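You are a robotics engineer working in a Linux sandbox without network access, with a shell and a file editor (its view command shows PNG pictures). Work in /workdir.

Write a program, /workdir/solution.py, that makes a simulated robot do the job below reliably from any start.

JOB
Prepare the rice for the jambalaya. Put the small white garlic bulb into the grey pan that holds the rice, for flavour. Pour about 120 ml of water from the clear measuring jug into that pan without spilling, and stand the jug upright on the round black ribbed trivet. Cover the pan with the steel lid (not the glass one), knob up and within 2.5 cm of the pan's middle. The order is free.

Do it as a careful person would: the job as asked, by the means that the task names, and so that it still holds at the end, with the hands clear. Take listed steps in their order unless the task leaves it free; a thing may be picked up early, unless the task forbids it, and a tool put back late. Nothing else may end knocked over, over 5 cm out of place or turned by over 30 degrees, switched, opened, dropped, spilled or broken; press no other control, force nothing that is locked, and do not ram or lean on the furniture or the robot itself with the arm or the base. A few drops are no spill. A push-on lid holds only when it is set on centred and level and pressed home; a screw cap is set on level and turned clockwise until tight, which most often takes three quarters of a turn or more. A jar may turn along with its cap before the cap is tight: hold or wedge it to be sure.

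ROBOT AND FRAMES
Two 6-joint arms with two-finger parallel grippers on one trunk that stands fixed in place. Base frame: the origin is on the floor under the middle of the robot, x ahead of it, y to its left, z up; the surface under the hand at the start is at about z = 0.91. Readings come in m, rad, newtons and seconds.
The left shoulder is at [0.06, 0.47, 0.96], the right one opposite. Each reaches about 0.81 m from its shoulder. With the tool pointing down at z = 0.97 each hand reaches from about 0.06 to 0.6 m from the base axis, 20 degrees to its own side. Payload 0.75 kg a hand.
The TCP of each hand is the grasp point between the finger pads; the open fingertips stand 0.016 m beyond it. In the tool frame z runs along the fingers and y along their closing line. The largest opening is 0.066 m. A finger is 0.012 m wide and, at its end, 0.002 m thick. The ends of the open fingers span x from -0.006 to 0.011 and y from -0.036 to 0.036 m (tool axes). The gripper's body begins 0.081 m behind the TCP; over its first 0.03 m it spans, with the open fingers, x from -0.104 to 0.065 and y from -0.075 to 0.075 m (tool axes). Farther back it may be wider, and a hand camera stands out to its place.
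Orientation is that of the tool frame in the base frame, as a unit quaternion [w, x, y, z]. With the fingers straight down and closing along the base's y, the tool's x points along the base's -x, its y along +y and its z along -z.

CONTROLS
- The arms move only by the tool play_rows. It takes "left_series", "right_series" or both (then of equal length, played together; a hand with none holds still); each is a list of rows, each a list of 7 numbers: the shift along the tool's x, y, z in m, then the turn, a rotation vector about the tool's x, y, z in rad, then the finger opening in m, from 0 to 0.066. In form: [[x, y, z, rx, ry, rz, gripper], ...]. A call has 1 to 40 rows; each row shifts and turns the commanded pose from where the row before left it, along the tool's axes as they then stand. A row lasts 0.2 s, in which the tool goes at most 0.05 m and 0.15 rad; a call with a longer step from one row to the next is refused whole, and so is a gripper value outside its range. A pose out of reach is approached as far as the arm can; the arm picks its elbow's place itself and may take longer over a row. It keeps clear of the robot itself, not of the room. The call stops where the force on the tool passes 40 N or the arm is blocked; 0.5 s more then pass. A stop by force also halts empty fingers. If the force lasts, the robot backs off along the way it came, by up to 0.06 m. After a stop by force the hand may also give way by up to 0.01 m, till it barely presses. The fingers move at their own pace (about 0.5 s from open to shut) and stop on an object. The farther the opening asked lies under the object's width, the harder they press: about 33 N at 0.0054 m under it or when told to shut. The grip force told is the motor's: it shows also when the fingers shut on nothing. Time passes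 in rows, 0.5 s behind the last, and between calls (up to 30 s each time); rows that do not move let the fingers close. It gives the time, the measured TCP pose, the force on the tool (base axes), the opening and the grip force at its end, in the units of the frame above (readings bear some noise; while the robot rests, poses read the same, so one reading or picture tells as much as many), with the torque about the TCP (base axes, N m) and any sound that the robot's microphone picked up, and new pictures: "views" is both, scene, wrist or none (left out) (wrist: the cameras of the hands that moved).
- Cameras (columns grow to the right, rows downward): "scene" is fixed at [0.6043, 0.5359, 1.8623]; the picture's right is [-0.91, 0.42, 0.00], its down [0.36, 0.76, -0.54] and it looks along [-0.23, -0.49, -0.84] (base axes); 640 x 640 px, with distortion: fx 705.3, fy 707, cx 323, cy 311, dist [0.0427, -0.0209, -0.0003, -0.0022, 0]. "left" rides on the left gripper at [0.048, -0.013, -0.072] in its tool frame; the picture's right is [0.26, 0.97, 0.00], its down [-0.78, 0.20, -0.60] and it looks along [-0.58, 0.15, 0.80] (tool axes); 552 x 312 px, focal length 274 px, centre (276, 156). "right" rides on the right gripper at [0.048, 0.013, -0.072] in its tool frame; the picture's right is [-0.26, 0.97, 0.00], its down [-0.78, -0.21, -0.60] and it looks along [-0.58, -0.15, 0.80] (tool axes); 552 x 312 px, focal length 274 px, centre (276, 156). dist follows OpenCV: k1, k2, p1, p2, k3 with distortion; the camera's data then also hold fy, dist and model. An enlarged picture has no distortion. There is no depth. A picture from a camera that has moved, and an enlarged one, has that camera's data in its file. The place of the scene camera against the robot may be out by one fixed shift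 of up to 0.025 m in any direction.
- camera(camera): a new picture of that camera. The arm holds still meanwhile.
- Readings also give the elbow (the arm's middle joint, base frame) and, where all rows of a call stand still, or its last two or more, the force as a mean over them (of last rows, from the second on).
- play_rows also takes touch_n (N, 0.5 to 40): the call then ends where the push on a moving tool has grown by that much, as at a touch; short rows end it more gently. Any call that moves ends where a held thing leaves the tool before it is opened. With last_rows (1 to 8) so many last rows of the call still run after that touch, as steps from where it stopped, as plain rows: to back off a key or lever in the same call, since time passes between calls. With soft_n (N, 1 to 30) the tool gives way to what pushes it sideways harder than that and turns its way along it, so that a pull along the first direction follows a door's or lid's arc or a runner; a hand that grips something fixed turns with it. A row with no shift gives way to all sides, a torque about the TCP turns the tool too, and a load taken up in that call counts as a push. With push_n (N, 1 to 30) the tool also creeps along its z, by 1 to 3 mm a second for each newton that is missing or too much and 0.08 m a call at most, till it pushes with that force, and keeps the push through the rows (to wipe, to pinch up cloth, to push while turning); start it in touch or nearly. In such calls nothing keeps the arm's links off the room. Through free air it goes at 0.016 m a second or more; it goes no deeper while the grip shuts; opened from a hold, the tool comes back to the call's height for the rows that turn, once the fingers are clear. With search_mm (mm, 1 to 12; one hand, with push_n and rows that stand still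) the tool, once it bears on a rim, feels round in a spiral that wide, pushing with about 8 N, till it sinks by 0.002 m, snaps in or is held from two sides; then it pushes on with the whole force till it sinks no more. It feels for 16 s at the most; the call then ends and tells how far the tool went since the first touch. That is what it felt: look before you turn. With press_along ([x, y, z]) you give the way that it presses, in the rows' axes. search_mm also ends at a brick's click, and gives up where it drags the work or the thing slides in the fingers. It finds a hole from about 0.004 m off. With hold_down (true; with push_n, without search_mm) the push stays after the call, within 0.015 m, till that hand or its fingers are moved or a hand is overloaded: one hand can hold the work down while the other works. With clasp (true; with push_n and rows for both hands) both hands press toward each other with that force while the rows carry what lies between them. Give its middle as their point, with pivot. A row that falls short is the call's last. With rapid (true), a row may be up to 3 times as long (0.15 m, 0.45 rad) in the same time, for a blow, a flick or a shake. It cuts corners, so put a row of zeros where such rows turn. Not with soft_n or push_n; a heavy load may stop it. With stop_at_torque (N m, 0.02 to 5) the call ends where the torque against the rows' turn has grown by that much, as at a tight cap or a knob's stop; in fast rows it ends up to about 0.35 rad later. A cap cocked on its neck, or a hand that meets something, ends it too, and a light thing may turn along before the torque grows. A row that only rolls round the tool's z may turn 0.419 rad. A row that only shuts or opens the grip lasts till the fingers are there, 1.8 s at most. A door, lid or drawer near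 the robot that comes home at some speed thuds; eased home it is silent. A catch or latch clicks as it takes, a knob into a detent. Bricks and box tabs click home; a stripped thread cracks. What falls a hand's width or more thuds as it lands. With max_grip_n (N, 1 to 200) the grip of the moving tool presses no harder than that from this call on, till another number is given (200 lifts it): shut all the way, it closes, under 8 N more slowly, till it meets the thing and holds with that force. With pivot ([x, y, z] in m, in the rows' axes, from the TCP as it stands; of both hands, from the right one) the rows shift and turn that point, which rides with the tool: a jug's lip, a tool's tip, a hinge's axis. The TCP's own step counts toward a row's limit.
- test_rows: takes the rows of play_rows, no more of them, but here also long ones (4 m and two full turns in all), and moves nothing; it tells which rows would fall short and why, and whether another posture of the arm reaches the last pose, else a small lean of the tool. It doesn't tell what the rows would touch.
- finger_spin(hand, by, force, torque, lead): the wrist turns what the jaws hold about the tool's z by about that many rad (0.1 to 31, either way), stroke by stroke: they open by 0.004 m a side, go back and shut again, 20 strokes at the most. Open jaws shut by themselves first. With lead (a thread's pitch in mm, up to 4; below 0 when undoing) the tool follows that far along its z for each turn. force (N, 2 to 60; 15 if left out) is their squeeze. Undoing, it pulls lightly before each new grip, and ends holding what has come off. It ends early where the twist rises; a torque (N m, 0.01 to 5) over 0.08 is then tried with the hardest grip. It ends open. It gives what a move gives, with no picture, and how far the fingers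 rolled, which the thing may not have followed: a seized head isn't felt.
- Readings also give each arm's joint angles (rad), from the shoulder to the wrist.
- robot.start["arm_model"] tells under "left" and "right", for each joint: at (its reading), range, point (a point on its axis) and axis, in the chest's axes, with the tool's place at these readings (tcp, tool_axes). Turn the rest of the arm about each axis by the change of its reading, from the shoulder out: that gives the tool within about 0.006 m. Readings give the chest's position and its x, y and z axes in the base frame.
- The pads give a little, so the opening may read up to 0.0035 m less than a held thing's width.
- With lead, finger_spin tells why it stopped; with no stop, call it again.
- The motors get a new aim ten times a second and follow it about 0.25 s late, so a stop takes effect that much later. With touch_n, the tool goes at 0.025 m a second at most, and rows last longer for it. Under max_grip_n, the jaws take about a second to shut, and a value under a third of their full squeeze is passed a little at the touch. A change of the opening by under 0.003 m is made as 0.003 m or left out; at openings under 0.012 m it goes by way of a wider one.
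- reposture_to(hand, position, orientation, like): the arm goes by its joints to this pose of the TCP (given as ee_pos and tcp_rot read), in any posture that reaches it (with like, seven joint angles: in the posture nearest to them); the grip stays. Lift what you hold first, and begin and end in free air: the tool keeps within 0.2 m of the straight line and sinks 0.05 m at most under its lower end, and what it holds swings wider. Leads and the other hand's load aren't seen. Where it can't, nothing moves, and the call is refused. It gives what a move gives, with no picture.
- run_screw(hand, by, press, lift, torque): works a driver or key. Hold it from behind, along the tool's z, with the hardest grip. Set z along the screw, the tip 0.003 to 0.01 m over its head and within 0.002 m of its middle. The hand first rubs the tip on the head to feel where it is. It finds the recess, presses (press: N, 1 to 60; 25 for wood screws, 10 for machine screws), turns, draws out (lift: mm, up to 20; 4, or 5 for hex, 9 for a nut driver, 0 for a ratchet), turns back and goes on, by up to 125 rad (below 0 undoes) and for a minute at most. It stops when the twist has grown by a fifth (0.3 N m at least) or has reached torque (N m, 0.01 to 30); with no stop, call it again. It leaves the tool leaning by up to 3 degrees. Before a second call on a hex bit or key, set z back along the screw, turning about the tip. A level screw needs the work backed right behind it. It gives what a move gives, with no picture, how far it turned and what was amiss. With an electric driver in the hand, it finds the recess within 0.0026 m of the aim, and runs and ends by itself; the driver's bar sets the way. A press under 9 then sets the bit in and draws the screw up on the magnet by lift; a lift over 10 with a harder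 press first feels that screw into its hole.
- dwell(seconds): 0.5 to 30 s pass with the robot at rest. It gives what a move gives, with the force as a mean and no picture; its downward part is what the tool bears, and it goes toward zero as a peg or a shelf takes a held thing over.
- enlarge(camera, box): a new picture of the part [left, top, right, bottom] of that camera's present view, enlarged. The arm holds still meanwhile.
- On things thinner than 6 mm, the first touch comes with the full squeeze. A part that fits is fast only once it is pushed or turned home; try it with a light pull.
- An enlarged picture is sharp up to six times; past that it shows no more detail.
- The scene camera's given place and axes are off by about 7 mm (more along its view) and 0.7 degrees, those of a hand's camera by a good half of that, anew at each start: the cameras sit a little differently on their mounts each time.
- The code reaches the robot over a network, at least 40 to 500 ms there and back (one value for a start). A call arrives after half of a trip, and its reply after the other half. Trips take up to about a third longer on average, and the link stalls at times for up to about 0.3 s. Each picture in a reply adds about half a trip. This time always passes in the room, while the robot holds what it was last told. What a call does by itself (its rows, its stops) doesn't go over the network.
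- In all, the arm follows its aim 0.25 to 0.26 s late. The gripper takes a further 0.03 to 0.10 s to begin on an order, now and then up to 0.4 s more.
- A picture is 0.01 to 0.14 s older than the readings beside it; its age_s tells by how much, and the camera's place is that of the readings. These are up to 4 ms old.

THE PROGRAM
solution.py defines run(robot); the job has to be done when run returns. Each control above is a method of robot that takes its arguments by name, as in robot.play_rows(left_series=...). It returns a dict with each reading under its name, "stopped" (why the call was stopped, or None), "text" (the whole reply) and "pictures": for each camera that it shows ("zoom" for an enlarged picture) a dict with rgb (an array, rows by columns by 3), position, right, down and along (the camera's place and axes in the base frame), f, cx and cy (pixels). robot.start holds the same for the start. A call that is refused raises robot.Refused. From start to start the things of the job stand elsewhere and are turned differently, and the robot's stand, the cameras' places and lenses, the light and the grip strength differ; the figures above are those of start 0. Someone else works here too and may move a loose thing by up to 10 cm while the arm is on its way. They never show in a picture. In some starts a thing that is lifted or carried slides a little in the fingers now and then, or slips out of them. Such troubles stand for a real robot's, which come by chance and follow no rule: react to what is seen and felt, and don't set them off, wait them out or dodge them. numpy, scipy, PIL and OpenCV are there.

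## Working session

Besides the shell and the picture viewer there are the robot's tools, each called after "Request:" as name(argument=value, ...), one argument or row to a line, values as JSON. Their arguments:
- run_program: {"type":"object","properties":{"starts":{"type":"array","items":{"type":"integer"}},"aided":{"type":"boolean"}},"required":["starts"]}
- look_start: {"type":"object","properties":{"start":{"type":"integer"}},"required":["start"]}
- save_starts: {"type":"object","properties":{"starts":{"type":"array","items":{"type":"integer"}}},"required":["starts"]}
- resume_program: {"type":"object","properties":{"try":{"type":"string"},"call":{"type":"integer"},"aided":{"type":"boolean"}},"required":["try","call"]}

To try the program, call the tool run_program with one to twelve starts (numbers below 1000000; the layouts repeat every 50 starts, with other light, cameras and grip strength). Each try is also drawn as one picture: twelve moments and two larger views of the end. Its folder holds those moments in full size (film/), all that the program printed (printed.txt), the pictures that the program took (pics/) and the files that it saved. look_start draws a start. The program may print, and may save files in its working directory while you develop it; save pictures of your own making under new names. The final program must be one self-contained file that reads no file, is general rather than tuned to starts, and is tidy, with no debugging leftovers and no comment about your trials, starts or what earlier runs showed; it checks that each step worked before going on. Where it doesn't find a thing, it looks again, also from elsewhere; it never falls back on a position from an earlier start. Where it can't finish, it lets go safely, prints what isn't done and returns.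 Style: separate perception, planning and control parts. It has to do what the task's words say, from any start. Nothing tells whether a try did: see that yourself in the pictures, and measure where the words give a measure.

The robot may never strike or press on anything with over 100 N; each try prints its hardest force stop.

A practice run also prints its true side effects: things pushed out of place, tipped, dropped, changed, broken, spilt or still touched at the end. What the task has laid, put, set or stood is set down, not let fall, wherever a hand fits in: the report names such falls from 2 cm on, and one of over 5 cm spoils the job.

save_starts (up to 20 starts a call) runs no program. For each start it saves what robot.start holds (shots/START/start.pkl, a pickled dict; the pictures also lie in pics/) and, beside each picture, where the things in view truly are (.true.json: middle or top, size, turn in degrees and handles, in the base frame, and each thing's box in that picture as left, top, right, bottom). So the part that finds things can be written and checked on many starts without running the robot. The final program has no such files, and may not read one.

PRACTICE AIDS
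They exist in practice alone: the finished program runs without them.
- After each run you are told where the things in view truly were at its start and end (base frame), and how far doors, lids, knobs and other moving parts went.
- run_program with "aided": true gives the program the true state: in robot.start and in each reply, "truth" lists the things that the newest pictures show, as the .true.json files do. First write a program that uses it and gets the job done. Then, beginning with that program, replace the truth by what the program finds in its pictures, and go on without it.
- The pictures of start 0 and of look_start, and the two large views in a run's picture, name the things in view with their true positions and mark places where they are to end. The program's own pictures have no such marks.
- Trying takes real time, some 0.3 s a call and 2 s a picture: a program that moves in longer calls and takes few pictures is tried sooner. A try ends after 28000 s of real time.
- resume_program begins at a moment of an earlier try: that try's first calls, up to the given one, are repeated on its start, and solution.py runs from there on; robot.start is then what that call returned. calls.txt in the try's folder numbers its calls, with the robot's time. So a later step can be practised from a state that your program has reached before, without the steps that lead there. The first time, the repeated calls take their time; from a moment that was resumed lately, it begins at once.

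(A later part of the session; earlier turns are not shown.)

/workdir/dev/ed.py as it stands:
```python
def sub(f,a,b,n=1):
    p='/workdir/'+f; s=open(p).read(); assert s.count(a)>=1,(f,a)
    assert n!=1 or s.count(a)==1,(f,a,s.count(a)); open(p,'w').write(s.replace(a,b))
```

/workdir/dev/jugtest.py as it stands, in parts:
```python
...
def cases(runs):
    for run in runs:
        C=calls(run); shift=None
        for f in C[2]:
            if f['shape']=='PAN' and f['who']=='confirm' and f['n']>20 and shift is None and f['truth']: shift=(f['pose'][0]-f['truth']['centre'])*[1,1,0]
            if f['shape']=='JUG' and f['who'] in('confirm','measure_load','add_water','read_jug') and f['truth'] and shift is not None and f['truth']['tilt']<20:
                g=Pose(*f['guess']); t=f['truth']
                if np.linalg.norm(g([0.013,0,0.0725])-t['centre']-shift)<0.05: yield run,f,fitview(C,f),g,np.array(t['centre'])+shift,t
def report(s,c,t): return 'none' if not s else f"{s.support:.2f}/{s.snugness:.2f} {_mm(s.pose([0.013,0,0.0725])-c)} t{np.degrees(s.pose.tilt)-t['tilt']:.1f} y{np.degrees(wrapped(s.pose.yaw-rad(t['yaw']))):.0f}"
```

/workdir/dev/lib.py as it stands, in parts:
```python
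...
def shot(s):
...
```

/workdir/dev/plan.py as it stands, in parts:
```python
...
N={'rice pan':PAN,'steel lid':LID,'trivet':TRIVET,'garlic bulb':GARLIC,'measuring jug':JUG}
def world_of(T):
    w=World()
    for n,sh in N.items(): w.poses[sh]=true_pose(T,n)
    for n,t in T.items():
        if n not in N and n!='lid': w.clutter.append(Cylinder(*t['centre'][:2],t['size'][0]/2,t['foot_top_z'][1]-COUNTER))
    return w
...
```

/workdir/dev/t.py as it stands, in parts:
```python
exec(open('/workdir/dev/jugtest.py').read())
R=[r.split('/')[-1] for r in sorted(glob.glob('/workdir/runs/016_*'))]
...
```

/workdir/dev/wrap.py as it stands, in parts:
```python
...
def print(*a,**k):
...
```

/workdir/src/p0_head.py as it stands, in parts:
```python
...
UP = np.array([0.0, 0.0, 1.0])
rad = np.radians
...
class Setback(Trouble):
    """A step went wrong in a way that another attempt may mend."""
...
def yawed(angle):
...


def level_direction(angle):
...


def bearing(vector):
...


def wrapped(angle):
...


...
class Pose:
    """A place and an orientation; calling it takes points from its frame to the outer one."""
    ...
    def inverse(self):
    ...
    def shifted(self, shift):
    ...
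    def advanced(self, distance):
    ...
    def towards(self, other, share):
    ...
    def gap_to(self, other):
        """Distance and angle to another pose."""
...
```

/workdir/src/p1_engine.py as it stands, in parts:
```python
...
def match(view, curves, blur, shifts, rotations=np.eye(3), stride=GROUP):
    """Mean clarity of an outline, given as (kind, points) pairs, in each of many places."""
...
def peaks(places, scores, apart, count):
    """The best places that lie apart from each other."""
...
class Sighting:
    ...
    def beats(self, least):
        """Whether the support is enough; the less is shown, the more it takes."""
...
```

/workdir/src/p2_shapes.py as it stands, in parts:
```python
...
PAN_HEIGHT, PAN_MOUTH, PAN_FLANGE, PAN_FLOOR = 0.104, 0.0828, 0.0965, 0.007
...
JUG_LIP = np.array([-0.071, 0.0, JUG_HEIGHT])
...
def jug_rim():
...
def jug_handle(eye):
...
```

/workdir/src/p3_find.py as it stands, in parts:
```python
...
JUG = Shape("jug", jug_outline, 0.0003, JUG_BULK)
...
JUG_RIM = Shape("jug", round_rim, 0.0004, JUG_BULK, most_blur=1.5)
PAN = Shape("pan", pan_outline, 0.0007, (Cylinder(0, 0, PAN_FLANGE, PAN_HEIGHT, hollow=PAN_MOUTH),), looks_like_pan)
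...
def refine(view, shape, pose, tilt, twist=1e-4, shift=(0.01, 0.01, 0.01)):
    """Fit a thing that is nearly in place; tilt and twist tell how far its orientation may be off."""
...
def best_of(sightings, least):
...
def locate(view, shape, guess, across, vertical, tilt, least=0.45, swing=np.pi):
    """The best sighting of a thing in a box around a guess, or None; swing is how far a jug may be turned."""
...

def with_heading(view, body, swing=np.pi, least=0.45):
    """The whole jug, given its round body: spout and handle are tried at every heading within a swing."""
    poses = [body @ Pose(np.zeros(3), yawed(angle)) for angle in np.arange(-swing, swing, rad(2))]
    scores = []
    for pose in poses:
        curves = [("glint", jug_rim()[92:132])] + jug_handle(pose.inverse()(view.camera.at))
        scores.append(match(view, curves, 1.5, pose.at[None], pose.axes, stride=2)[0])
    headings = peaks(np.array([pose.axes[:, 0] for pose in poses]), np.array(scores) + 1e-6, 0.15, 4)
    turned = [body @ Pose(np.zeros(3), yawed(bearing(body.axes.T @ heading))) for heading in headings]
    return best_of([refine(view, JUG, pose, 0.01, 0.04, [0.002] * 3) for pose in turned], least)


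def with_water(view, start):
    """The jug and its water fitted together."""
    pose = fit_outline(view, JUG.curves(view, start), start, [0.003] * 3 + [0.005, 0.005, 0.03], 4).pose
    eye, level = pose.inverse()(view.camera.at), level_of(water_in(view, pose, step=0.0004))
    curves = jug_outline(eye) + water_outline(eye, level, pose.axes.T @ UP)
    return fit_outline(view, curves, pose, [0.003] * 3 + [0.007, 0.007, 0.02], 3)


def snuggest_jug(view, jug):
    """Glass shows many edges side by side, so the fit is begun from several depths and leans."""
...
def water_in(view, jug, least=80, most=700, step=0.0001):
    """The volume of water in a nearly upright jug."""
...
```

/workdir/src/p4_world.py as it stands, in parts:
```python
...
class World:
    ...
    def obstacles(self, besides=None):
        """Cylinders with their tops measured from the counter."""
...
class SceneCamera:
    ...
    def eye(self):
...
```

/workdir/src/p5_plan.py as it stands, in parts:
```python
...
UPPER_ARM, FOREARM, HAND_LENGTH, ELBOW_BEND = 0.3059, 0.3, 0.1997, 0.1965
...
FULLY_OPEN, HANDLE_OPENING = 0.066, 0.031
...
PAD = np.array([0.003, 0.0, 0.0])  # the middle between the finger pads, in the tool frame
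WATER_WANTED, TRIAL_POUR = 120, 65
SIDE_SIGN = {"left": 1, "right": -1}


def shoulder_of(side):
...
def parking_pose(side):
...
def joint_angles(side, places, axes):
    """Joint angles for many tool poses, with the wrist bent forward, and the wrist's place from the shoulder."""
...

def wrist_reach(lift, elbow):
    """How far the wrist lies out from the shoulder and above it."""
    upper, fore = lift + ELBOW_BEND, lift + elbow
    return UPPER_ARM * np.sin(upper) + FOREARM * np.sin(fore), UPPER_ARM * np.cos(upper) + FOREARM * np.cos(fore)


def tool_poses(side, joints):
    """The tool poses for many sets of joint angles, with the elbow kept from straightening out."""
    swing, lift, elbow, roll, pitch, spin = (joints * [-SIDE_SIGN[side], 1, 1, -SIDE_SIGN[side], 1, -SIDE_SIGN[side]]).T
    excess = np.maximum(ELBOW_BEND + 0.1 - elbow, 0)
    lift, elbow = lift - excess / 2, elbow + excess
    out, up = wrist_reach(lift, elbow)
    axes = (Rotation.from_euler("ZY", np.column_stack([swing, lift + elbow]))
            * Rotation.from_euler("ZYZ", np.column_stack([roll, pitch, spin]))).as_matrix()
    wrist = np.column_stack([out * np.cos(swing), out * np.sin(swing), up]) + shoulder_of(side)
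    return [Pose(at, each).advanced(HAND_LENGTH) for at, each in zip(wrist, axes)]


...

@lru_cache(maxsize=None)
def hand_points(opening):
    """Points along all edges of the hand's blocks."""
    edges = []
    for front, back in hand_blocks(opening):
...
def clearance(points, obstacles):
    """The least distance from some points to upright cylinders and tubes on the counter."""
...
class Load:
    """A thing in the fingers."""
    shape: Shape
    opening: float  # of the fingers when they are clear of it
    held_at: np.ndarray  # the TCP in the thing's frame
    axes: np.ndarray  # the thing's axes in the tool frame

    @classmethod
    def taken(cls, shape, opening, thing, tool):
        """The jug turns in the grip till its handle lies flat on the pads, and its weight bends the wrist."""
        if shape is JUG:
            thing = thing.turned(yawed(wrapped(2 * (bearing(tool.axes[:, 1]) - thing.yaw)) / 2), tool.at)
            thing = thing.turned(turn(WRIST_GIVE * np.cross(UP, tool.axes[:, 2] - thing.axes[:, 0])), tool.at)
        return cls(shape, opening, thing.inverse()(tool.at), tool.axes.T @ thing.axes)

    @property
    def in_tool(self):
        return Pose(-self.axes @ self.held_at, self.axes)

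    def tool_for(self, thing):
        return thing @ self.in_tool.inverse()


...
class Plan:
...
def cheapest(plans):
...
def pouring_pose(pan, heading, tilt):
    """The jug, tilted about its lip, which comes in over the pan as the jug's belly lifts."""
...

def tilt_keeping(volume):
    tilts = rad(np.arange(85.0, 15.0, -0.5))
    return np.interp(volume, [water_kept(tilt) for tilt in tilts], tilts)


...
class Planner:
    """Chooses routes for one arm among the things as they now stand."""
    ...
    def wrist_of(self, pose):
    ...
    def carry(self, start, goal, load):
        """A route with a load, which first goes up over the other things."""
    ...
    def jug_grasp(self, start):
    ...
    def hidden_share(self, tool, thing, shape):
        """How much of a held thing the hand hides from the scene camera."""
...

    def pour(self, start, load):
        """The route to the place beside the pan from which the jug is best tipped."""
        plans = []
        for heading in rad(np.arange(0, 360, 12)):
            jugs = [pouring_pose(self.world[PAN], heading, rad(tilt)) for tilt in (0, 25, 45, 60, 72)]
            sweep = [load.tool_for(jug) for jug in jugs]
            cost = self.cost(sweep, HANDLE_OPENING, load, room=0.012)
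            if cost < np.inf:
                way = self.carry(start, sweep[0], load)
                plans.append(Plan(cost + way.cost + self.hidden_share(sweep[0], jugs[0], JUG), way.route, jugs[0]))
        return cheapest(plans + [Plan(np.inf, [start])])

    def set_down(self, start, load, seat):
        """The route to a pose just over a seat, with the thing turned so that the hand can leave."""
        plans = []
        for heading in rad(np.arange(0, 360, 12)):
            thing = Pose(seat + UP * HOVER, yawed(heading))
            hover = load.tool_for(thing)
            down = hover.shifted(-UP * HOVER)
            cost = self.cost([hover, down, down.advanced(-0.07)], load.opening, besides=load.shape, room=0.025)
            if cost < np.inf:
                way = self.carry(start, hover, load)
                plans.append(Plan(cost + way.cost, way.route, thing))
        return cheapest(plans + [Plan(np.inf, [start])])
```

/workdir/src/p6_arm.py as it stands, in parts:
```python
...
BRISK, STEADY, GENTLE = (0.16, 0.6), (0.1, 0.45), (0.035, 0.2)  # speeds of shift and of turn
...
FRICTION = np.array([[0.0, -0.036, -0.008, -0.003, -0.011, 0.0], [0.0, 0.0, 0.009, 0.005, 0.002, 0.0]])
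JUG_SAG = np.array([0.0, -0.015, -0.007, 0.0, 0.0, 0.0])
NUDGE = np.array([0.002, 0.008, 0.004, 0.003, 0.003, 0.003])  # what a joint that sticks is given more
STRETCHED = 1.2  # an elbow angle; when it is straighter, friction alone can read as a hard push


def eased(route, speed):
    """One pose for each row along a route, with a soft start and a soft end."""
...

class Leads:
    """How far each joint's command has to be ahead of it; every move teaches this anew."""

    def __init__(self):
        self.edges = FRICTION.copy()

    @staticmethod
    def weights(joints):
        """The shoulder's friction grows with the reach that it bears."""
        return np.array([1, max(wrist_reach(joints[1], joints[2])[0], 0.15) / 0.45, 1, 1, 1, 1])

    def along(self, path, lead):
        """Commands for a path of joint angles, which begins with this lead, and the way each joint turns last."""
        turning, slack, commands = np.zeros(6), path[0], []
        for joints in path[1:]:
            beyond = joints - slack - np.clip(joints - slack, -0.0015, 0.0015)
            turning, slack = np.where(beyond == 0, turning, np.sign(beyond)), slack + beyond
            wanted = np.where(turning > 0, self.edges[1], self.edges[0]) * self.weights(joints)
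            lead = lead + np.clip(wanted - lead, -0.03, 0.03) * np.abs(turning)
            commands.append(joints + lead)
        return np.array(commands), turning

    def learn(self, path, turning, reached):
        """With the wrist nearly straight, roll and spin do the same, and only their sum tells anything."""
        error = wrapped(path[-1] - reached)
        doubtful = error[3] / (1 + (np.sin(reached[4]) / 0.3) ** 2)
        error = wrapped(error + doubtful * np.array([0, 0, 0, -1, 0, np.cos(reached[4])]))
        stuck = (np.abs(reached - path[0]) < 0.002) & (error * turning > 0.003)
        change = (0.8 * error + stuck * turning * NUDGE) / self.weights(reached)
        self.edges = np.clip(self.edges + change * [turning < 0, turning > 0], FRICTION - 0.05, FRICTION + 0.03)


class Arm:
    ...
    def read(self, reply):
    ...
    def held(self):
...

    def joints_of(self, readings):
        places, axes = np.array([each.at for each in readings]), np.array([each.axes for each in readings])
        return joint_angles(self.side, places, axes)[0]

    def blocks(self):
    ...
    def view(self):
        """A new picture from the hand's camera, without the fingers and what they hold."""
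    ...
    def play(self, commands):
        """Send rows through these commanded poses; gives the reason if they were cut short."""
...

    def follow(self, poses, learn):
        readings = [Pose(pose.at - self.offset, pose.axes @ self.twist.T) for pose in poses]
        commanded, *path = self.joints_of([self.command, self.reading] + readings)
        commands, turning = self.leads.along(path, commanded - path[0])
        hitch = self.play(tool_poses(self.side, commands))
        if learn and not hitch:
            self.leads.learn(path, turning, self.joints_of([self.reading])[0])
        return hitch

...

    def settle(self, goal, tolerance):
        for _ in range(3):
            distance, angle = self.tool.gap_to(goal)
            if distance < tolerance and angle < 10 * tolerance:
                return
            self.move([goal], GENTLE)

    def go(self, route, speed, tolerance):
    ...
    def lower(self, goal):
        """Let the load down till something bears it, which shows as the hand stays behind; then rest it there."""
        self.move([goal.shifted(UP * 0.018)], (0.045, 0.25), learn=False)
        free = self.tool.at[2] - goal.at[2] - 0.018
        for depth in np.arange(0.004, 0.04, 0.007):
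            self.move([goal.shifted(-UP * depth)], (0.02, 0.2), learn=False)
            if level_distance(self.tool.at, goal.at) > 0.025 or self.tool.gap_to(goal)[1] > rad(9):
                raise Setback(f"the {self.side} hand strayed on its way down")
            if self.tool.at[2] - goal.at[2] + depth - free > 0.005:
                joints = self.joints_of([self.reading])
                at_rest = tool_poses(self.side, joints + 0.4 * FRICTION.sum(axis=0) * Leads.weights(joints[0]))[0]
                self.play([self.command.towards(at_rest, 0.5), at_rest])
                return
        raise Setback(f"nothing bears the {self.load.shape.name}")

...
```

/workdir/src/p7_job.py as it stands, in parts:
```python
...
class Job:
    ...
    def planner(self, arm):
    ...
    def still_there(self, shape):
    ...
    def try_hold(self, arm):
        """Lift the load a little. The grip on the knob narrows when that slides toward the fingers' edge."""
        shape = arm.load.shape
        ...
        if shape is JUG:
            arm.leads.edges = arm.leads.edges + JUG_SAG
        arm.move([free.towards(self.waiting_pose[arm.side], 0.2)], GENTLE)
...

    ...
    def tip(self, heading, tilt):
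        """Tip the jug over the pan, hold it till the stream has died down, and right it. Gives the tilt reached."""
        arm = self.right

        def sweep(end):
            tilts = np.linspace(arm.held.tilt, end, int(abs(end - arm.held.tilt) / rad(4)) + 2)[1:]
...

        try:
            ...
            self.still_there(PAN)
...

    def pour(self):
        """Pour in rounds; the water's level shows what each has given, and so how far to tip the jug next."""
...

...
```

```bash
cd /workdir && python - <<'EOF'
exec(open('dev/ed.py').read())
sub('src/p3_find.py','''def with_heading(view, body, swing=np.pi, least=0.45):
    """The whole jug, given its round body: spout and handle are tried at every heading within a swing."""
    poses = [body @ Pose(np.zeros(3), yawed(angle)) for angle in np.arange(-swing, swing, rad(2))]
    scores = []
    for pose in poses:
        curves = [("glint", jug_rim()[92:132])] + jug_handle(pose.inverse()(view.camera.at))
        scores.append(match(view, curves, 1.5, pose.at[None], pose.axes, stride=2)[0])
    headings = peaks(np.array([pose.axes[:, 0] for pose in poses]), np.array(scores) + 1e-6, 0.15, 4)
    turned = [body @ Pose(np.zeros(3), yawed(bearing(body.axes.T @ heading))) for heading in headings]
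    return best_of([refine(view, JUG, pose, 0.01, 0.04, [0.002] * 3) for pose in turned], least)
''','''def heading_score(view, jug):
    """How well spout and handle show; the handle counts less, as other edges of the glass look like it."""
    spout, handle = [("glint", jug_rim()[92:132])], jug_handle(jug.inverse()(view.camera.at))
    return sum(weight * match(view, curves, 1.5, jug.at[None], jug.axes, stride=2)[0]
               for weight, curves in [(0.6, spout), (0.4, handle)])


def with_heading(view, body, swing=np.pi, least=0.45):
    """The whole jug, given its round body: spout and handle are tried at every heading within a swing."""
    poses = [body @ Pose(np.zeros(3), yawed(angle)) for angle in np.arange(-swing, swing, rad(2))]
    scores = np.array([heading_score(view, pose) for pose in poses])
    headings = peaks(np.array([pose.axes[:, 0] for pose in poses]), scores + 1e-6, 0.15, 4)
    turned = [body @ Pose(np.zeros(3), yawed(bearing(body.axes.T @ heading))) for heading in headings]
    sightings = [refine(view, JUG, pose, 0.01, 0.04, [0.002] * 3) for pose in turned]
    best = max(sightings, key=lambda each: each.snugness + heading_score(view, each.pose))
    return best if best.beats(least) else None
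''')
EOF
sed -i "s/'confirm','measure_load'/'confirm','sight_held','measure_load'/" dev/jugtest.py
ls runs; cat > dev/jt2.py <<'EOF'
exec(open('/workdir/dev/jugtest.py').read())
for run,f,v,g,c,t in cases(sys.argv[1:]):
    a=f.get('args') or (0.028,0.012,0.02,0.45,np.pi); sw=np.pi if f['who']=='confirm' else 0.25
    s=locate(v,JUG,g,a[0],a[1],a[2],0.4,sw)
    print(run,f['n'],f['who'],report(s,c,t),s and round(water_in(v,s.pose)),flush=True)
EOF
(python dev/jt2.py 017_start0 017_start27 017_start7 > /tmp/a.txt & python dev/jt2.py 017_start15 $(ls runs | grep 016_) > /tmp/b.txt; wait; cat /tmp/a.txt /tmp/b.txt)
```

```text
004_start0
005_start0
006_start51
007_start10
007_start2
007_start24
007_start33
007_start6
007_start7
008_start54
009_start4
010_start4
011_start3
011_start9
012_start21
012_start3
013_start0
013_start15
013_start27
013_start7
014_start0
014_start15
014_start27
014_start7
015_start0
015_start15
015_start27
015_start7
016_start0
016_start15
016_start27
016_start7
017_start0
017_start15
017_start27
017_start7
017_start0 52 confirm 0.82/0.67 [0, -8, -5] t0.4 y1 400
017_start0 65 sight_held 0.86/0.73 [0, -7, -4] t-0.2 y-0 399
017_start0 69 sight_held 0.72/0.59 [2, -2, -5] t0.5 y14 399
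017_start0 71 sight_held 0.80/0.66 [0, -3, -4] t0.3 y-0 400
017_start0 94 sight_held 0.75/0.61 [-3, -14, -8] t-1.5 y-1 404
017_start0 97 sight_held 0.87/0.74 [-2, -9, -5] t0.3 y-0 399
017_start27 49 confirm 0.87/0.79 [-4, -4, -3] t0.2 y-0 328
017_start27 63 sight_held 0.86/0.73 [-5, -4, -4] t0.1 y0 329
017_start27 66 sight_held 0.84/0.72 [-5, -1, -3] t0.1 y-0 328
017_start27 68 sight_held 0.84/0.72 [-5, 0, -4] t-0.4 y0 327
017_start7 51 confirm 0.91/0.77 [-11, -2, -4] t0.2 y-1 375
017_start7 64 sight_held 0.86/0.75 [-12, -2, -4] t0.3 y-1 372
017_start7 67 sight_held 0.87/0.74 [-9, -1, -4] t0.5 y-1 373
017_start7 69 sight_held 0.90/0.77 [-8, -2, -3] t0.5 y-0 374
017_start7 75 sight_held 0.88/0.75 [-9, -2, -4] t0.3 y-0 341
017_start7 81 sight_held 0.90/0.76 [-9, -2, -4] t-0.3 y-0 270
017_start7 87 sight_held 0.88/0.74 [-8, -2, -4] t0.2 y-1 248
017_start7 90 sight_held 0.75/0.64 [-6, -4, -4] t0.3 y6 249
017_start7 102 confirm 0.76/0.62 [-9, -5, -6] t0.1 y-2 249
017_start15 50 confirm 0.87/0.79 [1, -1, -2] t0.6 y0 310
017_start15 64 sight_held 0.78/0.71 [1, -1, -3] t0.3 y-0 309
017_start15 67 sight_held 0.74/0.60 [-1, 2, -1] t0.3 y1 311
017_start15 70 sight_held 0.78/0.61 [-2, 3, -2] t-0.7 y0 310
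017_start15 76 sight_held 0.75/0.59 [-1, 3, -1] t-0.8 y0 272
017_start15 82 sight_held 0.74/0.60 [-1, 2, -1] t-0.1 y3 201
017_start15 88 sight_held 0.76/0.60 [-1, 2, -1] t-0.4 y-0 188
017_start15 91 sight_held 0.73/0.61 [3, -1, 0] t0.3 y-0 192
017_start15 93 sight_held 0.78/0.68 [3, 0, -1] t-0.7 y-0 187
017_start15 104 confirm 0.77/0.64 [4, 0, -1] t0.6 y0 189
016_start0 50 confirm 0.77/0.62 [1, -6, -4] t1.2 y0 402
016_start0 63 confirm 0.80/0.68 [0, -6, -4] t0.5 y-0 402
016_start0 81 measure_load 0.72/0.56 [0, -3, -4] t-1.4 y1 400
016_start0 83 measure_load 0.76/0.64 [1, -4, -4] t-0.4 y-1 400
016_start0 88 measure_load 0.85/0.74 [3, -5, -3] t0.2 y1 404
016_start0 91 measure_load 0.82/0.74 [2, -5, -3] t-0.6 y1 403
016_start0 93 measure_load 0.81/0.70 [3, -6, -4] t0.1 y0 403
016_start0 106 confirm 0.75/0.64 [2, -5, -4] t0.4 y-0 402
016_start0 107 confirm 0.74/0.63 [2, -6, -4] t0.4 y1 403
016_start0 108 confirm 0.73/0.63 [2, -6, -4] t0.3 y1 403
016_start15 47 confirm 0.87/0.80 [0, -1, -2] t0.6 y0 310
016_start15 63 measure_load 0.76/0.60 [-2, 2, -1] t-0.7 y3 310
016_start15 66 measure_load 0.54/0.40 [-7, 20, -12] t1.0 y-3 287
016_start15 69 measure_load 0.70/0.57 [-2, 4, -1] t0.1 y2 310
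016_start15 72 measure_load 0.81/0.68 [2, -1, 0] t0.2 y-1 312
016_start15 83 confirm 0.75/0.65 [2, -1, -1] t0.6 y-0 310
016_start27 50 confirm 0.87/0.79 [-4, -4, -3] t0.2 y-0 328
016_start27 67 measure_load 0.75/0.63 [-6, -1, -5] t0.2 y-0 327
016_start27 72 measure_load 0.84/0.67 [-5, 0, -4] t0.1 y1 325
016_start27 77 measure_load 0.71/0.59 [-5, -1, -4] t0.5 y0 328
016_start27 83 measure_load 0.77/0.63 [-2, -3, -4] t-0.0 y1 330
016_start27 88 measure_load 0.77/0.66 [-2, -3, -4] t0.0 y1 332
016_start27 93 measure_load 0.74/0.60 [-2, -3, -4] t-0.1 y1 329
016_start7 49 confirm 0.91/0.77 [-11, -2, -4] t0.2 y-0 374
016_start7 68 measure_load 0.86/0.75 [-8, -3, -3] t0.2 y-1 372
016_start7 71 measure_load 0.79/0.68 [-8, -3, -3] t-0.3 y-1 370
016_start7 74 measure_load 0.81/0.67 [-8, -3, -4] t-0.1 y-1 372
016_start7 81 measure_load 0.73/0.63 [-8, -4, -3] t-0.1 y-4 370
016_start7 100 confirm 0.75/0.63 [-8, -4, -5] t0.2 y-0 377
```

```bash
cd /workdir && cat > /tmp/t.py <<'EOF'
exec(open('/workdir/dev/jugtest.py').read())
for run,f,v,g,c,t in cases(['017_start0','017_start7']):
  if f['n'] in (69,90) :
    a=f['args']; print(a); rim=locate(v,JUG_RIM,g,a[0],a[1],a[2],0.2); body=rim.pose; print('rim',report(rim,c,t))
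    poses = [body @ Pose(np.zeros(3), yawed(angle)) for angle in np.arange(-.25, .25, rad(2))]
    scores = np.array([heading_score(v, pose) for pose in poses]); print(scores.round(2))
    headings = peaks(np.array([pose.axes[:, 0] for pose in poses]), scores + 1e-6, 0.15, 4)
    for h in headings:
        p=body @ Pose(np.zeros(3), yawed(bearing(body.axes.T @ h))); s=refine(v, JUG, p, 0.01, 0.04, [0.002] * 3)
        print(np.degrees(wrapped(p.yaw-rad(t['yaw']))).round(),report(s,c,t),heading_score(v,s.pose).round(2),'->',report(best_of(snuggest_jug(v,s.pose),0),c,t))
EOF
python /tmp/t.py
```

```text
(0.022, 0.018, 0.045, 0.45, 0.25)
rim 0.69/0.54 [1, -1, 0] t-0.7 y-1
[0.26 0.28 0.26 0.28 0.35 0.36 0.38 0.33 0.64 0.67 0.44 0.38 0.3  0.26 0.47]
3.0 0.68/0.51 [0, -2, -2] t0.2 y2 0.53 -> 0.78/0.65 [0, -4, -4] t0.5 y2
13.0 0.72/0.54 [2, 0, -2] t0.3 y14 0.51 -> 0.72/0.59 [2, -2, -5] t0.5 y14
-7.0 0.63/0.44 [-1, -2, -1] t-0.1 y-5 0.33 -> 0.73/0.56 [-1, -5, -4] t0.5 y-5
(0.022, 0.018, 0.045, 0.45, 0.25)
rim 0.85/0.80 [-8, -1, -3] t0.3 y-1
[0.37 0.4  0.43 0.39 0.41 0.38 0.73 0.92 0.73 0.41 0.35 0.26 0.21 0.26 0.29]
-1.0 0.93/0.80 [-8, -2, -3] t0.5 y-1 0.93 -> 0.90/0.77 [-8, -2, -3] t0.5 y-0
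-11.0 0.77/0.66 [-11, -2, -3] t0.5 y-12 0.42 -> 0.80/0.67 [-11, -2, -3] t0.5 y-11
13.0 0.77/0.67 [-6, -1, -4] t0.5 y13 0.32 -> 0.79/0.67 [-6, -1, -4] t0.5 y13
(0.022, 0.018, 0.045, 0.45, 0.25)
rim 0.72/0.64 [-10, -5, -6] t-0.6 y-1
[0.32 0.43 0.35 0.39 0.4  0.45 0.32 0.37 0.39 0.31 0.46 0.42 0.27 0.38 0.35]
4.0 0.73/0.61 [-8, -6, -6] t-0.3 y6 0.51 -> 0.75/0.64 [-6, -4, -4] t0.3 y6
-6.0 0.76/0.64 [-10, -5, -6] t-0.4 y-5 0.45 -> 0.76/0.65 [-9, -4, -4] t0.2 y-5
-16.0 0.75/0.65 [-12, -4, -6] t-0.4 y-14 0.44 -> 0.73/0.63 [-10, -3, -4] t0.3 y-14
```

```bash
cd /workdir && python - <<'EOF'
exec(open('dev/ed.py').read())
s=open('src/p3_find.py').read()
a=s.index('def with_heading'); b=s.index('def with_water')
s=s[:a]+'''def with_heading(view, body, swing=np.pi, least=0.45):
    """The whole jug, given its round body: spout and handle are tried at every heading within a swing.

    A small swing means that the heading is roughly known, and then small turns are preferred.
    """
    def turned(angle):
        return body @ Pose(np.zeros(3), yawed(angle))

    def score(angle):
        return heading_score(view, turned(angle)) * np.exp(-2 * angle ** 2 * (swing < 1))

    angles = np.arange(-swing, swing, rad(2))
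    rated = []
    for angle, in peaks(angles[:, None], np.array([score(angle) for angle in angles]) + 1e-6, 0.15, 4):
        sighting = refine(view, JUG, turned(angle), 0.01, 0.04, [0.002] * 3)
        rated.append((score(angle) + sighting.snugness, sighting))
    best = max(rated, key=lambda each: each[0])[1]
    return best if best.beats(least) else None


'''+s[b:]
open('src/p3_find.py','w').write(s)
EOF
(python dev/jt2.py 017_start0 017_start27 017_start7 > /tmp/a.txt & python dev/jt2.py 017_start15 $(ls runs | grep 016_) > /tmp/b.txt; wait; cat /tmp/a.txt /tmp/b.txt | grep -vE "y-?[01] "); cat dev/wide.py | head -30
```

```text
017_start0 69 sight_held 0.78/0.65 [0, -4, -4] t0.5 y2 399
017_start7 90 sight_held 0.76/0.65 [-9, -4, -4] t0.2 y-5 249
017_start7 102 confirm 0.76/0.62 [-9, -5, -6] t0.1 y-2 249
017_start15 82 sight_held 0.74/0.60 [-1, 2, -1] t-0.1 y3 201
016_start15 63 measure_load 0.76/0.60 [-2, 2, -1] t-0.7 y3 310
016_start15 66 measure_load 0.54/0.40 [-7, 20, -12] t1.0 y-3 287
016_start15 69 measure_load 0.70/0.57 [-2, 4, -1] t0.1 y2 310
016_start7 81 measure_load 0.73/0.63 [-8, -4, -3] t-0.1 y-4 370
import sys; A=sys.argv[:]; sys.argv=A[:1]
exec(open('/workdir/dev/plan.py').read())
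for name in A[1].split(','):
  t0=time.time(); out=[]; tints=[]; bt=[]
  for s in range(int(A[2]),int(A[3])):
    d,T=shot(s); pic=d['pictures']['scene']; v=View(pic); w=World(); sc=SceneCamera(type('R',(),{'start':d}),w,[])
    f=locate(v,PAN,true_pose(T,'rice pan'),0.045,0.03,0.015); w.poses[PAN]=sc.level_by(f.pose); off=w[PAN].at-true_pose(T,'rice pan').at
    if name=='jars':
        J=spice_jars(sc.view_of(pic)); K=spice_jars(View(d['pictures']['right'])); o=np.array(T['oregano jar']['centre'][:2] if 'oregano jar' in T else [9,9])
        e=lambda J,off:min([np.hypot(j.x-off[0]-o[0],j.y-off[1]-o[1]) for j in J]+[9.99])
        out.append(f'{s}:{e(J,off)*1000:.0f}/{e(K,0*off)*1000:.0f}'+''.join(f'(FALSE {j.x:.2f},{j.y:.2f})' for j in J+K if j.x<0.8 and -0.38<j.y<0.6)); continue
    for n in ('steel lid','trivet','measuring jug','garlic bulb'):
        if n==name: break
        w.poses[N[n]]=true_pose(T,n).shifted(off)
    sh=N[name]; sh=JUG_BODY if sh is JUG else sh; P=true_pose(T,name).shifted(off); v=sc.view_of(pic)
    c=w.candidates(v,sh,0.008,0.012)
    good=[i for i,f in enumerate(c) if level_distance(f.pose.at,P.at)<0.025]; bad=[f.merit for f in c if level_distance(f.pose.at,P.at)>=0.025]
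    if not good or good[0]>0 or c[0].merit<0.55: out.append(f'{s}:'+('MISS' if not good else f"#{good[0]} {c[good[0]].merit:.2f}")+f'/{max(bad+[0]):.2f}')
    if sh is JUG_BODY:
        tt=lambda p:(lambda t:(0.75*t[1]+0.25*t[2])/t[0])(tint(v,p(disc(0.03,0.03)),p(circle(0.1,0.0))))
        if good: tints.append(tt(c[good[0]].pose))
        bt+=[tt(f.pose) for f in c if level_distance(f.pose.at,P.at)>0.1]
  print(name,'%.1fs'%((time.time()-t0)/(int(A[3])-int(A[2]))),' | '.join(out))
  if tints: print(np.sort(tints).round(3),np.percentile(bt,[10,50,75,90,100]))
```

```bash
cd /workdir && python - <<'EOF'
exec(open('dev/ed.py').read())
f='src/p6_arm.py'
sub(f,'''STRETCHED = 1.2  # an elbow angle; when it is straighter, friction alone can read as a hard push
''','''# With the elbow straighter than this, shoulder and elbow must not work against each other,
# or their friction adds up to what reads as a hard push.
STRETCHED, STRETCHED_WITH_JUG, WELL_BENT = 0.95, 1.3, 1.5
''')
sub(f,'''class Leads:
    """How far each joint's command has to be ahead of it; every move teaches this anew."""

    def __init__(self):
        self.edges = FRICTION.copy()

    @staticmethod
    def weights(joints):
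        """The shoulder's friction grows with the reach that it bears."""
        return np.array([1, max(wrist_reach(joints[1], joints[2])[0], 0.15) / 0.45, 1, 1, 1, 1])

    def along(self, path, lead):
        """Commands for a path of joint angles, which begins with this lead, and the way each joint turns last."""
        turning, slack, commands = np.zeros(6), path[0], []
        for joints in path[1:]:
            beyond = joints - slack - np.clip(joints - slack, -0.0015, 0.0015)
            turning, slack = np.where(beyond == 0, turning, np.sign(beyond)), slack + beyond
            wanted = np.where(turning > 0, self.edges[1], self.edges[0]) * self.weights(joints)
            lead = lead + np.clip(wanted - lead, -0.03, 0.03) * np.abs(turning)
            commands.append(joints + lead)
        return np.array(commands), turning
''','''def strokes(side, route, stretched, sway):
    """A route cut into strokes in which shoulder and elbow of a stretched arm take turns.

    The hand rises first and sinks afterwards, so it strays upward only, by a sway of the elbow at most.
    """
    done, ahead = [[route[0]]], list(route[1:])
    while ahead:
        a, b = done[-1][-1], ahead[0]
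        begin, end = joints_of(side, [a, b])[:, 1:3]
        rise, sink = np.maximum([begin - end, end - begin], 0) @ [2, 1]
        tight = min(begin[1], end[1]) < stretched
        if tight and (min(rise, sink) > sway or a.gap_to(b)[0] > 0.06):
            ahead.insert(0, a.towards(b, 0.5))
        elif tight and min(rise, sink) > 0.004:
            top = with_arm_at(side, a.towards(b, rise / (rise + sink)), *np.minimum(begin, end))
            done[-1].append(top)
            done += [[top, b], [ahead.pop(0)]]
        else:
            done[-1].append(ahead.pop(0))
    return [stroke for stroke in done if len(stroke) > 1]


class Leads:
    """How far each joint's command has to be ahead of it; every move teaches this anew."""

    def __init__(self):
        self.edges, self.stretched = FRICTION.copy(), STRETCHED

    def bear_jug(self):
        self.edges, self.stretched = self.edges + JUG_SAG, max(self.stretched, STRETCHED_WITH_JUG)

    @staticmethod
    def weights(joints):
        """The shoulder's friction grows with the reach that it bears."""
        return np.array([1, max(wrist_reach(joints[1], joints[2])[0], 0.25) / 0.45, 1, 1, 1, 1])

    def along(self, path, lead):
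        """Commands for a path of joint angles, which begins with this lead, and the way each joint turns last.

        Shoulder and elbow of a stretched arm lean the same way, and change sides together in a short halt.
        """
        turning, slack, commands = np.zeros(6), path[0], []
        for before, joints in zip(path, path[1:]):
            beyond = joints - slack - np.clip(joints - slack, -0.0015, 0.0015)
            leaned, turning, slack = turning, np.where(beyond == 0, turning, np.sign(beyond)), slack + beyond
            tight = joints[2] < self.stretched and beyond[1:3].any()
            if tight:
                turning[1:3] = np.sign(beyond[1:3] @ [2, 1])
            wanted = np.where(turning > 0, self.edges[1], self.edges[0]) * self.weights(joints)
            change = (wanted - lead) * np.abs(turning)
            if tight and (turning != leaned)[1:3].any() and np.abs(change[1:3]).max() > 0.01:
                commands += [before + lead + change / 2, before + lead + change]
                lead = lead + change
            else:
                lead = lead + np.clip(change, -0.03, 0.03)
            commands.append(joints + lead)
        return np.array(commands), turning
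''')
sub(f,"FRICTION - 0.05, FRICTION + 0.03)","FRICTION - 0.045, FRICTION + 0.03)")
sub(f,'''    def joints_of(self, readings):
        places, axes = np.array([each.at for each in readings]), np.array([each.axes for each in readings])
        return joint_angles(self.side, places, axes)[0]
''','''    @property
    def joints(self):
        return joints_of(self.side, [self.reading])[0]
''')
s=open(f).read(); a=s.index('    def follow(self'); b=s.index('    def settle(')
s=s[:a]+'''    def follow(self, readings, learn):
        commanded, *path = joints_of(self.side, [self.command, self.reading] + readings)
        commands, turning = self.leads.along(path, commanded - path[0])
        hitch = self.play(tool_poses(self.side, commands))
        if learn and not hitch:
            self.leads.learn(path, turning, self.joints)
        return hitch

    def move(self, route, speed, rest=1, learn=True):
        """Go along a route. A stop that the friction of a stretched arm may have set off is no reason to give up."""
        route = [Pose(pose.at - self.offset, pose.axes @ self.twist.T) for pose in route]
        for _ in range(4):
            route = [self.reading] + route
            parts = strokes(self.side, route, self.leads.stretched, 0.9 * speed[0])
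            readings = [pose for stroke in parts for pose in eased(stroke, speed)]
            hitch = self.follow(readings + readings[-1:] * max(rest, 3 - len(readings)), learn)
            if not hitch:
                return
            if self.joints[2] > WELL_BENT:
                break
            self.leads.stretched = max(self.leads.stretched, self.joints[2] + 0.15)
            poses = eased(route, speed)
            gaps = [distance + 0.1 * angle for distance, angle in map(self.reading.gap_to, poses)]
            route = poses[int(np.argmin(gaps)) + 2:-1:3] + poses[-1:]
        raise Setback(f"the {self.side} arm did not get through: {hitch}")

'''+s[b:]
open(f,'w').write(s)
sub(f,'''                joints = self.joints_of([self.reading])
                at_rest = tool_poses(self.side, joints + 0.4 * FRICTION.sum(axis=0) * Leads.weights(joints[0]))[0]
''','''                unstrained = self.joints + 0.4 * FRICTION.sum(axis=0) * Leads.weights(self.joints)
                at_rest, = tool_poses(self.side, unstrained[None])
''')
f='src/p5_plan.py'
sub(f,'''def wrist_reach(lift, elbow):''','''def joints_of(side, poses):
    return joint_angles(side, np.array([pose.at for pose in poses]), np.array([pose.axes for pose in poses]))[0]


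def wrist_reach(lift, elbow):''')
sub(f,'''def tool_poses(side, joints):''','''def with_arm_at(side, pose, lift, elbow):
    """A tool pose shifted so that shoulder and elbow stand at these angles."""
    out, up = wrist_reach(lift, elbow)
    swing = bearing(pose.advanced(-HAND_LENGTH).at - shoulder_of(side))
    return Pose(shoulder_of(side) + out * level_direction(swing) + up * UP, pose.axes).advanced(HAND_LENGTH)


def tool_poses(side, joints):''')
sub(f,'''WATER_WANTED, TRIAL_POUR = 120, 65
''','''WATER_WANTED, TRIAL_POUR = 120, 65
LAST_NOD = rad(9)  # the end of the jug's tilt, in which the water runs
''')
s=open(f).read(); a=s.index('    def pour(self, start, load):'); b=s.index('    def set_down(self')
s=s[:a]+'''    def nodded(self, tool, load, heading, tilt):
        """The tool pose that gives the jug a tilt while the wrist stays where it is."""
        pose = load.tool_for(pouring_pose(self.world[PAN], heading, tilt))
        return pose.shifted(self.wrist_of(tool) - self.wrist_of(pose))

    def tipping(self, load, heading, tilt):
        """Tool poses from the upright jug to where a last nod of the wrist alone brings it to a tilt."""
        poses = []
        for share in np.linspace(0, 1, 5):
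            ahead = load.tool_for(pouring_pose(self.world[PAN], heading, share * tilt - share * LAST_NOD / 3))
            poses.append(self.nodded(ahead, load, heading, share * (tilt - LAST_NOD)))
        return poses

    def pour(self, start, load):
        """The route to the place beside the pan from which the jug is best tipped."""
        plans, tilt = [], tilt_keeping((self.world.water or 300) - WATER_WANTED) + rad(3)
        for heading in rad(np.arange(0, 360, 12)):
            sweep = self.tipping(load, heading, tilt)
            cost = self.cost(sweep + [self.nodded(sweep[-1], load, heading, tilt)], HANDLE_OPENING, load, room=0.012)
            if cost < np.inf:
                way, jug = self.carry(start, sweep[0], load), sweep[0] @ load.in_tool
                plans.append(Plan(cost + way.cost + self.hidden_share(sweep[0], jug, JUG), way.route, jug))
        return cheapest(plans + [Plan(np.inf, [start])])

'''+s[b:]
open(f,'w').write(s)
sub(f,'''def tilt_keeping(volume):
    tilts = rad(np.arange(85.0, 15.0, -0.5))
''','''@lru_cache(maxsize=None)
def tilt_keeping(volume):
    tilts = rad(np.arange(85.0, 15.0, -0.5))
''')
f='src/p7_job.py'
sub(f,"arm.leads.edges = arm.leads.edges + JUG_SAG","arm.leads.bear_jug()")
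s=open(f).read(); a=s.index('        arm = self.right\n\n        def sweep(end)'); b=s.index('    def pour(self):')
s=s[:a]+'''        arm, planner = self.right, self.planner(self.right)
        sweep = planner.tipping(arm.load, heading, tilt)

        def nod(to, speed, rest=1):
            arm.move([planner.nodded(arm.tool, arm.load, heading, to)], (0.05, speed), rest)

        try:
            arm.go(sweep[1:], (0.07, rad(13)), 0.008)
            self.still_there(PAN)
            nod(tilt - rad(1.5), rad(4))
            nod(tilt, rad(3), rest=12)
            reached = arm.held.tilt
            nod(tilt - LAST_NOD, rad(12))
            return reached
        finally:
            if arm.load:
                way_back = [pose for pose in sweep[:0:-1] if (pose @ arm.load.in_tool).tilt < arm.held.tilt - rad(3)]
                arm.move(way_back + sweep[:1], (0.07, rad(14)), rest=4)

'''+s[b:]
open(f,'w').write(s)
EOF
cat dev/plan.py; sed -i 's/^def world_of(T):/def world_of(T):/' dev/plan.py
```

```text
exec(open('/workdir/dev/lib.py').read())
N={'rice pan':PAN,'steel lid':LID,'trivet':TRIVET,'garlic bulb':GARLIC,'measuring jug':JUG}
def world_of(T):
    w=World()
    for n,sh in N.items(): w.poses[sh]=true_pose(T,n)
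    for n,t in T.items():
        if n not in N and n!='lid': w.clutter.append(Cylinder(*t['centre'][:2],t['size'][0]/2,t['foot_top_z'][1]-COUNTER))
    return w
deg=lambda a:int(round(np.degrees(a)))
def hl(p): return f'h{deg(bearing(p.axes[:,1])-np.pi/2)} l{deg(np.arccos(-p.axes[2,2]))}'
if __name__=='__main__' and len(sys.argv)>2:
  for s in range(int(sys.argv[2]),int(sys.argv[3])):
    d,T=shot(s); w=world_of(T); eye=np.array(d['pictures']['scene']['position']); o=f'{s}:'; t0=time.time()
    L=Planner('left',np.zeros(3),np.eye(3),w,eye); R=Planner('right',np.zeros(3),np.eye(3),w,eye)
    if 'g' in sys.argv[1]:
        p=L.garlic_grasp(parking_pose('left')); o+=f' G {p.cost:.1f}'
        if p.route:
            g=p.route[-1]; ld=Load.taken(GARLIC,FULLY_OPEN,w[GARLIC],g); q=L.into_pan(g,ld); o+=f' {hl(g)} in {q.cost:.1f}'
            if q.route: b=q.route[-1]; o+=f' {hl(b)} fall {((b@ld.in_tool)(UP*GARLIC_WAIST)[2]-0.917-0.019)*1000:.0f} off {level_distance(b.at,w[PAN].at)*1000:.0f}'
    if 'l' in sys.argv[1]:
        p=L.lid_grasp(parking_pose('left')); o+=f' L {p.cost:.1f}'
        if p.route: o+=' '+hl(p.route[-1])
    if 'j' in sys.argv[1]:
        p=R.jug_grasp(parking_pose('right')); o+=f' J yaw {deg(w[JUG].yaw)} {p.cost:.1f}'
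        if p.route:
            g=p.route[-1]; ld=Load.taken(JUG,HANDLE_OPENING,w[JUG],g); q=R.pour(g,ld); u=R.set_down(q.route[-1],ld,w.jug_seat)
            o+=f' {hl(g)} pour {deg(q.thing.yaw)} {q.cost:.1f} hid {R.hidden_share(q.route[-1],q.thing,JUG):.2f} triv {deg(u.thing.yaw)} {u.cost:.1f}'
    print(o,f'{time.time()-t0:.1f}s',flush=True)
```

```bash
cd /workdir && sed -i 's/^    w=World()$/    w=World(); w.water=320/' dev/plan.py && cat > /tmp/t.py <<'EOF'
__name__='x'
exec(open('/workdir/dev/plan.py').read())
for s in (0,27,15,7):
    d,T=shot(s); w=world_of(T); eye=np.array(d['pictures']['scene']['position']); R=Planner('right',np.zeros(3),np.eye(3),w,eye)
    p=R.jug_grasp(parking_pose('right')); g=p.route[-1]; ld=Load.taken(JUG,HANDLE_OPENING,w[JUG],g); q=R.pour(g,ld)
    sw=R.tipping(ld,q.thing.yaw,rad(64)); print(s,round(p.cost,2),joints_of('right',sw).round(2))
    for name,route,sp in (('carry',q.route,STEADY),('tip',sw,(0.07,rad(13))),('back',sw[::-1],(0.07,rad(13)))):
        parts=strokes('right',route,1.3,0.9*sp[0]); rows=[x for st in parts for x in eased(st,sp)]
        path=joints_of('right',[route[0]]+rows); L=Leads(); L.bear_jug(); c,t=L.along(list(path),np.zeros(6))
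        print('  ',name,len(parts),len(rows),len(c),'plain',len(eased(route,sp)))
    for t in (55,58,61,64):
        j=R.nodded(sw[-1],ld,q.thing.yaw,rad(t))@ld.in_tool; print('   ',t,((j(JUG_LIP)-w[PAN].at-UP*PAN_HEIGHT)@yawed(q.thing.yaw)*1000).round(),round(1000*clearance(j(JUG.hull),w.obstacles(besides=JUG))))
EOF
python /tmp/t.py; (python dev/plan.py j 0 25 > /tmp/a.txt & python dev/plan.py j 25 50 > /tmp/b.txt; wait; cat /tmp/a.txt /tmp/b.txt)
```

```text
0 2.48 [[ 0.23  0.4   1.22  0.55  0.57 -0.58]
 [ 0.32  0.35  1.16  0.16  0.58 -0.39]
 [ 0.46  0.33  1.12 -0.26  0.62 -0.19]
 [ 0.64  0.34  1.11 -0.68  0.69  0.02]
 [ 0.73  0.36  1.09 -0.95  0.76  0.05]]
   carry 10 62 82 plain 31
   tip 4 35 43 plain 25
   back 5 38 46 plain 25
    55 [ 7. -0. 70.] 23
    58 [16. -0. 67.] 30
    61 [25.  0. 65.] 38
    64 [34. -0. 63.] 45
27 3.32 [[ 1.21  0.72  0.79 -0.65  0.46  0.62]
 [ 1.14  0.7   0.71 -0.3   0.49  0.5 ]
 [ 1.04  0.68  0.66  0.05  0.52  0.38]
 [ 0.91  0.67  0.65  0.43  0.54  0.25]
 [ 0.84  0.7   0.59  0.66  0.59  0.28]]
   carry 25 104 152 plain 33
   tip 2 29 33 plain 25
   back 3 32 36 plain 25
    55 [ 9.  0. 73.] 26
    58 [17. -0. 69.] 32
    61 [25.  0. 65.] 38
    64 [33. -0. 61.] 43
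15 0.99 [[ 1.52  0.32  1.33 -0.67  0.58  0.72]
 [ 1.42  0.27  1.29 -0.27  0.55  0.52]
 [ 1.27  0.22  1.28  0.18  0.55  0.27]
 [ 1.09  0.22  1.29  0.68  0.62 -0.02]
 [ 0.98  0.23  1.28  0.98  0.7  -0.09]]
   carry 5 48 58 plain 33
   tip 4 34 40 plain 25
   back 5 37 45 plain 25
    55 [ 7.  0. 70.] 22
    58 [16.  0. 67.] 30
    61 [25. -0. 65.] 38
    64 [34. -0. 63.] 45
7 4.35 [[ 0.43  0.42  1.18  0.55  0.59 -0.58]
 [ 0.52  0.38  1.13  0.17  0.59 -0.4 ]
 [ 0.66  0.35  1.09 -0.24  0.62 -0.21]
 [ 0.83  0.35  1.09 -0.66  0.69 -0.01]
 [ 0.93  0.38  1.06 -0.93  0.76  0.03]]
   carry 6 42 54 plain 27
   tip 4 35 43 plain 25
   back 5 38 46 plain 25
    55 [ 7.  0. 70.] 23
    58 [16.  0. 67.] 30
    61 [25.  0. 65.] 38
    64 [34. -0. 63.] 45
0: J yaw -111 2.5 h-15 l57 pour -60 0.6 hid 0.22 triv -48 0.1 1.6s
1: J yaw -178 1.2 h81 l76 pour -156 0.7 hid 0.56 triv 168 0.0 4.4s
2: J yaw 177 1.3 h76 l69 pour -168 0.7 hid 0.36 triv 156 0.0 2.8s
3: J yaw 98 1.1 h-3 l63 pour 156 0.6 hid 0.27 triv 84 0.1 3.3s
4: J yaw -90 1.5 h6 l57 pour -84 0.3 hid 0.23 triv -108 0.1 0.7s
5: J yaw -143 0.6 h-244 l69 pour -156 0.3 hid 0.18 triv 168 0.1 2.4s
6: J yaw 77 1.3 h-24 l63 pour 156 0.5 hid 0.23 triv 108 0.3 3.0s
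7: J yaw -82 4.4 h14 l57 pour -48 0.4 hid 0.22 triv -48 0.1 0.7s
8: J yaw -77 1.5 h24 l83 pour -84 0.6 hid 0.32 triv -108 0.0 1.7s
9: J yaw 85 1.1 h-16 l57 pour 156 0.5 hid 0.29 triv 96 0.1 3.1s
10: J yaw -85 4.8 h11 l57 pour -60 0.8 hid 0.38 triv -48 0.2 0.6s
11: J yaw -1 inf 0.2s
12: J yaw -129 1.0 h-28 l63 pour -96 0.5 hid 0.26 triv -108 0.0 2.0s
13: J yaw -112 1.1 h-11 l57 pour -96 0.4 hid 0.23 triv -108 0.0 1.2s
14: J yaw -115 1.2 h-14 l63 pour -84 0.4 hid 0.25 triv -120 0.0 1.9s
15: J yaw 107 1.0 h6 l57 pour 156 0.4 hid 0.28 triv 144 0.1 3.0s
16: J yaw 99 1.1 h-2 l57 pour 156 0.6 hid 0.34 triv 156 0.1 2.8s
17: J yaw -92 1.6 h4 l69 pour -96 0.5 hid 0.37 triv -108 0.0 1.0s
18: J yaw 89 1.6 h-12 l63 pour 156 1.0 hid 0.24 triv 96 0.2 3.3s
19: J yaw -70 0.8 h31 l57 pour -60 0.3 hid 0.20 triv -60 0.0 2.5s
20: J yaw -90 1.7 h6 l57 pour -60 0.4 hid 0.18 triv -48 0.1 0.7s
21: J yaw -76 4.9 h30 l57 pour -84 0.5 hid 0.41 triv -108 0.0 0.7s
22: J yaw -177 0.8 h82 l69 pour 180 0.5 hid 0.36 triv 156 0.1 2.9s
23: J yaw -40 1.1 h61 l57 pour -84 0.7 hid 0.51 triv -108 0.0 3.0s
24: J yaw -100 2.9 h-4 l57 pour -96 0.7 hid 0.31 triv -132 0.0 1.3s
25: J yaw 109 1.0 h8 l57 pour 156 0.4 hid 0.21 triv 144 0.1 5.6s
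26: J yaw -137 1.1 h-36 l57 pour -108 0.3 hid 0.23 triv -132 0.0 2.7s
27: J yaw 71 3.3 h-30 l69 pour 144 1.5 hid 0.18 triv 168 1.0 3.1s
28: J yaw -103 1.3 h-2 l63 pour -84 0.5 hid 0.30 triv -108 0.0 3.3s
29: J yaw 163 1.7 h67 l69 pour -168 0.4 hid 0.19 triv 156 0.1 1.4s
30: J yaw 149 5.4 h43 l69 pour 156 1.7 hid 0.32 triv 84 0.2 1.5s
31: J yaw -82 2.9 h24 l63 pour -108 0.7 hid 0.43 triv -132 0.0 1.6s
32: J yaw -8 1.3 h-267 l57 pour -48 0.8 hid 0.67 triv -48 0.1 5.4s
33: J yaw -70 1.1 h36 l63 pour -96 0.4 hid 0.16 triv -120 0.0 2.7s
34: J yaw -89 2.5 h7 l57 pour -60 0.7 hid 0.21 triv -36 0.2 1.3s
35: J yaw -38 0.8 h63 l57 pour -48 0.3 hid 0.26 triv -60 0.0 4.0s
36: J yaw 47 2.7 h-49 l57 pour 144 0.4 hid 0.20 triv 96 0.1 0.9s
37: J yaw 122 1.3 h21 l57 pour 156 0.6 hid 0.33 triv 108 0.2 3.8s
38: J yaw -101 1.1 h0 l57 pour -84 0.5 hid 0.40 triv -108 0.0 2.0s
39: J yaw 126 1.2 h25 l57 pour 156 0.4 hid 0.28 triv 96 0.1 1.9s
40: J yaw -87 1.3 h9 l63 pour -96 0.3 hid 0.22 triv -120 0.0 0.8s
41: J yaw -60 1.0 h41 l57 pour -60 0.5 hid 0.23 triv -48 0.0 1.8s
42: J yaw 137 1.6 h31 l57 pour 168 0.5 hid 0.30 triv 156 0.1 2.0s
43: J yaw 99 1.4 h-2 l63 pour 156 0.7 hid 0.29 triv 84 0.2 3.7s
44: J yaw -130 1.6 h-29 l69 pour -96 0.7 hid 0.42 triv -120 0.0 2.6s
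45: J yaw -84 1.3 h17 l57 pour -60 0.5 hid 0.22 triv -48 0.0 2.5s
46: J yaw -68 0.8 h33 l57 pour -48 0.3 hid 0.21 triv -48 0.0 4.8s
47: J yaw 175 1.0 h79 l69 pour -156 0.3 hid 0.19 triv 156 0.1 2.4s
48: J yaw -3 2.5 h-262 l63 pour -60 1.7 hid 0.49 triv -48 0.2 2.0s
49: J yaw -61 1.1 h40 l63 pour -60 0.6 hid 0.22 triv -48 0.1 2.5s
```

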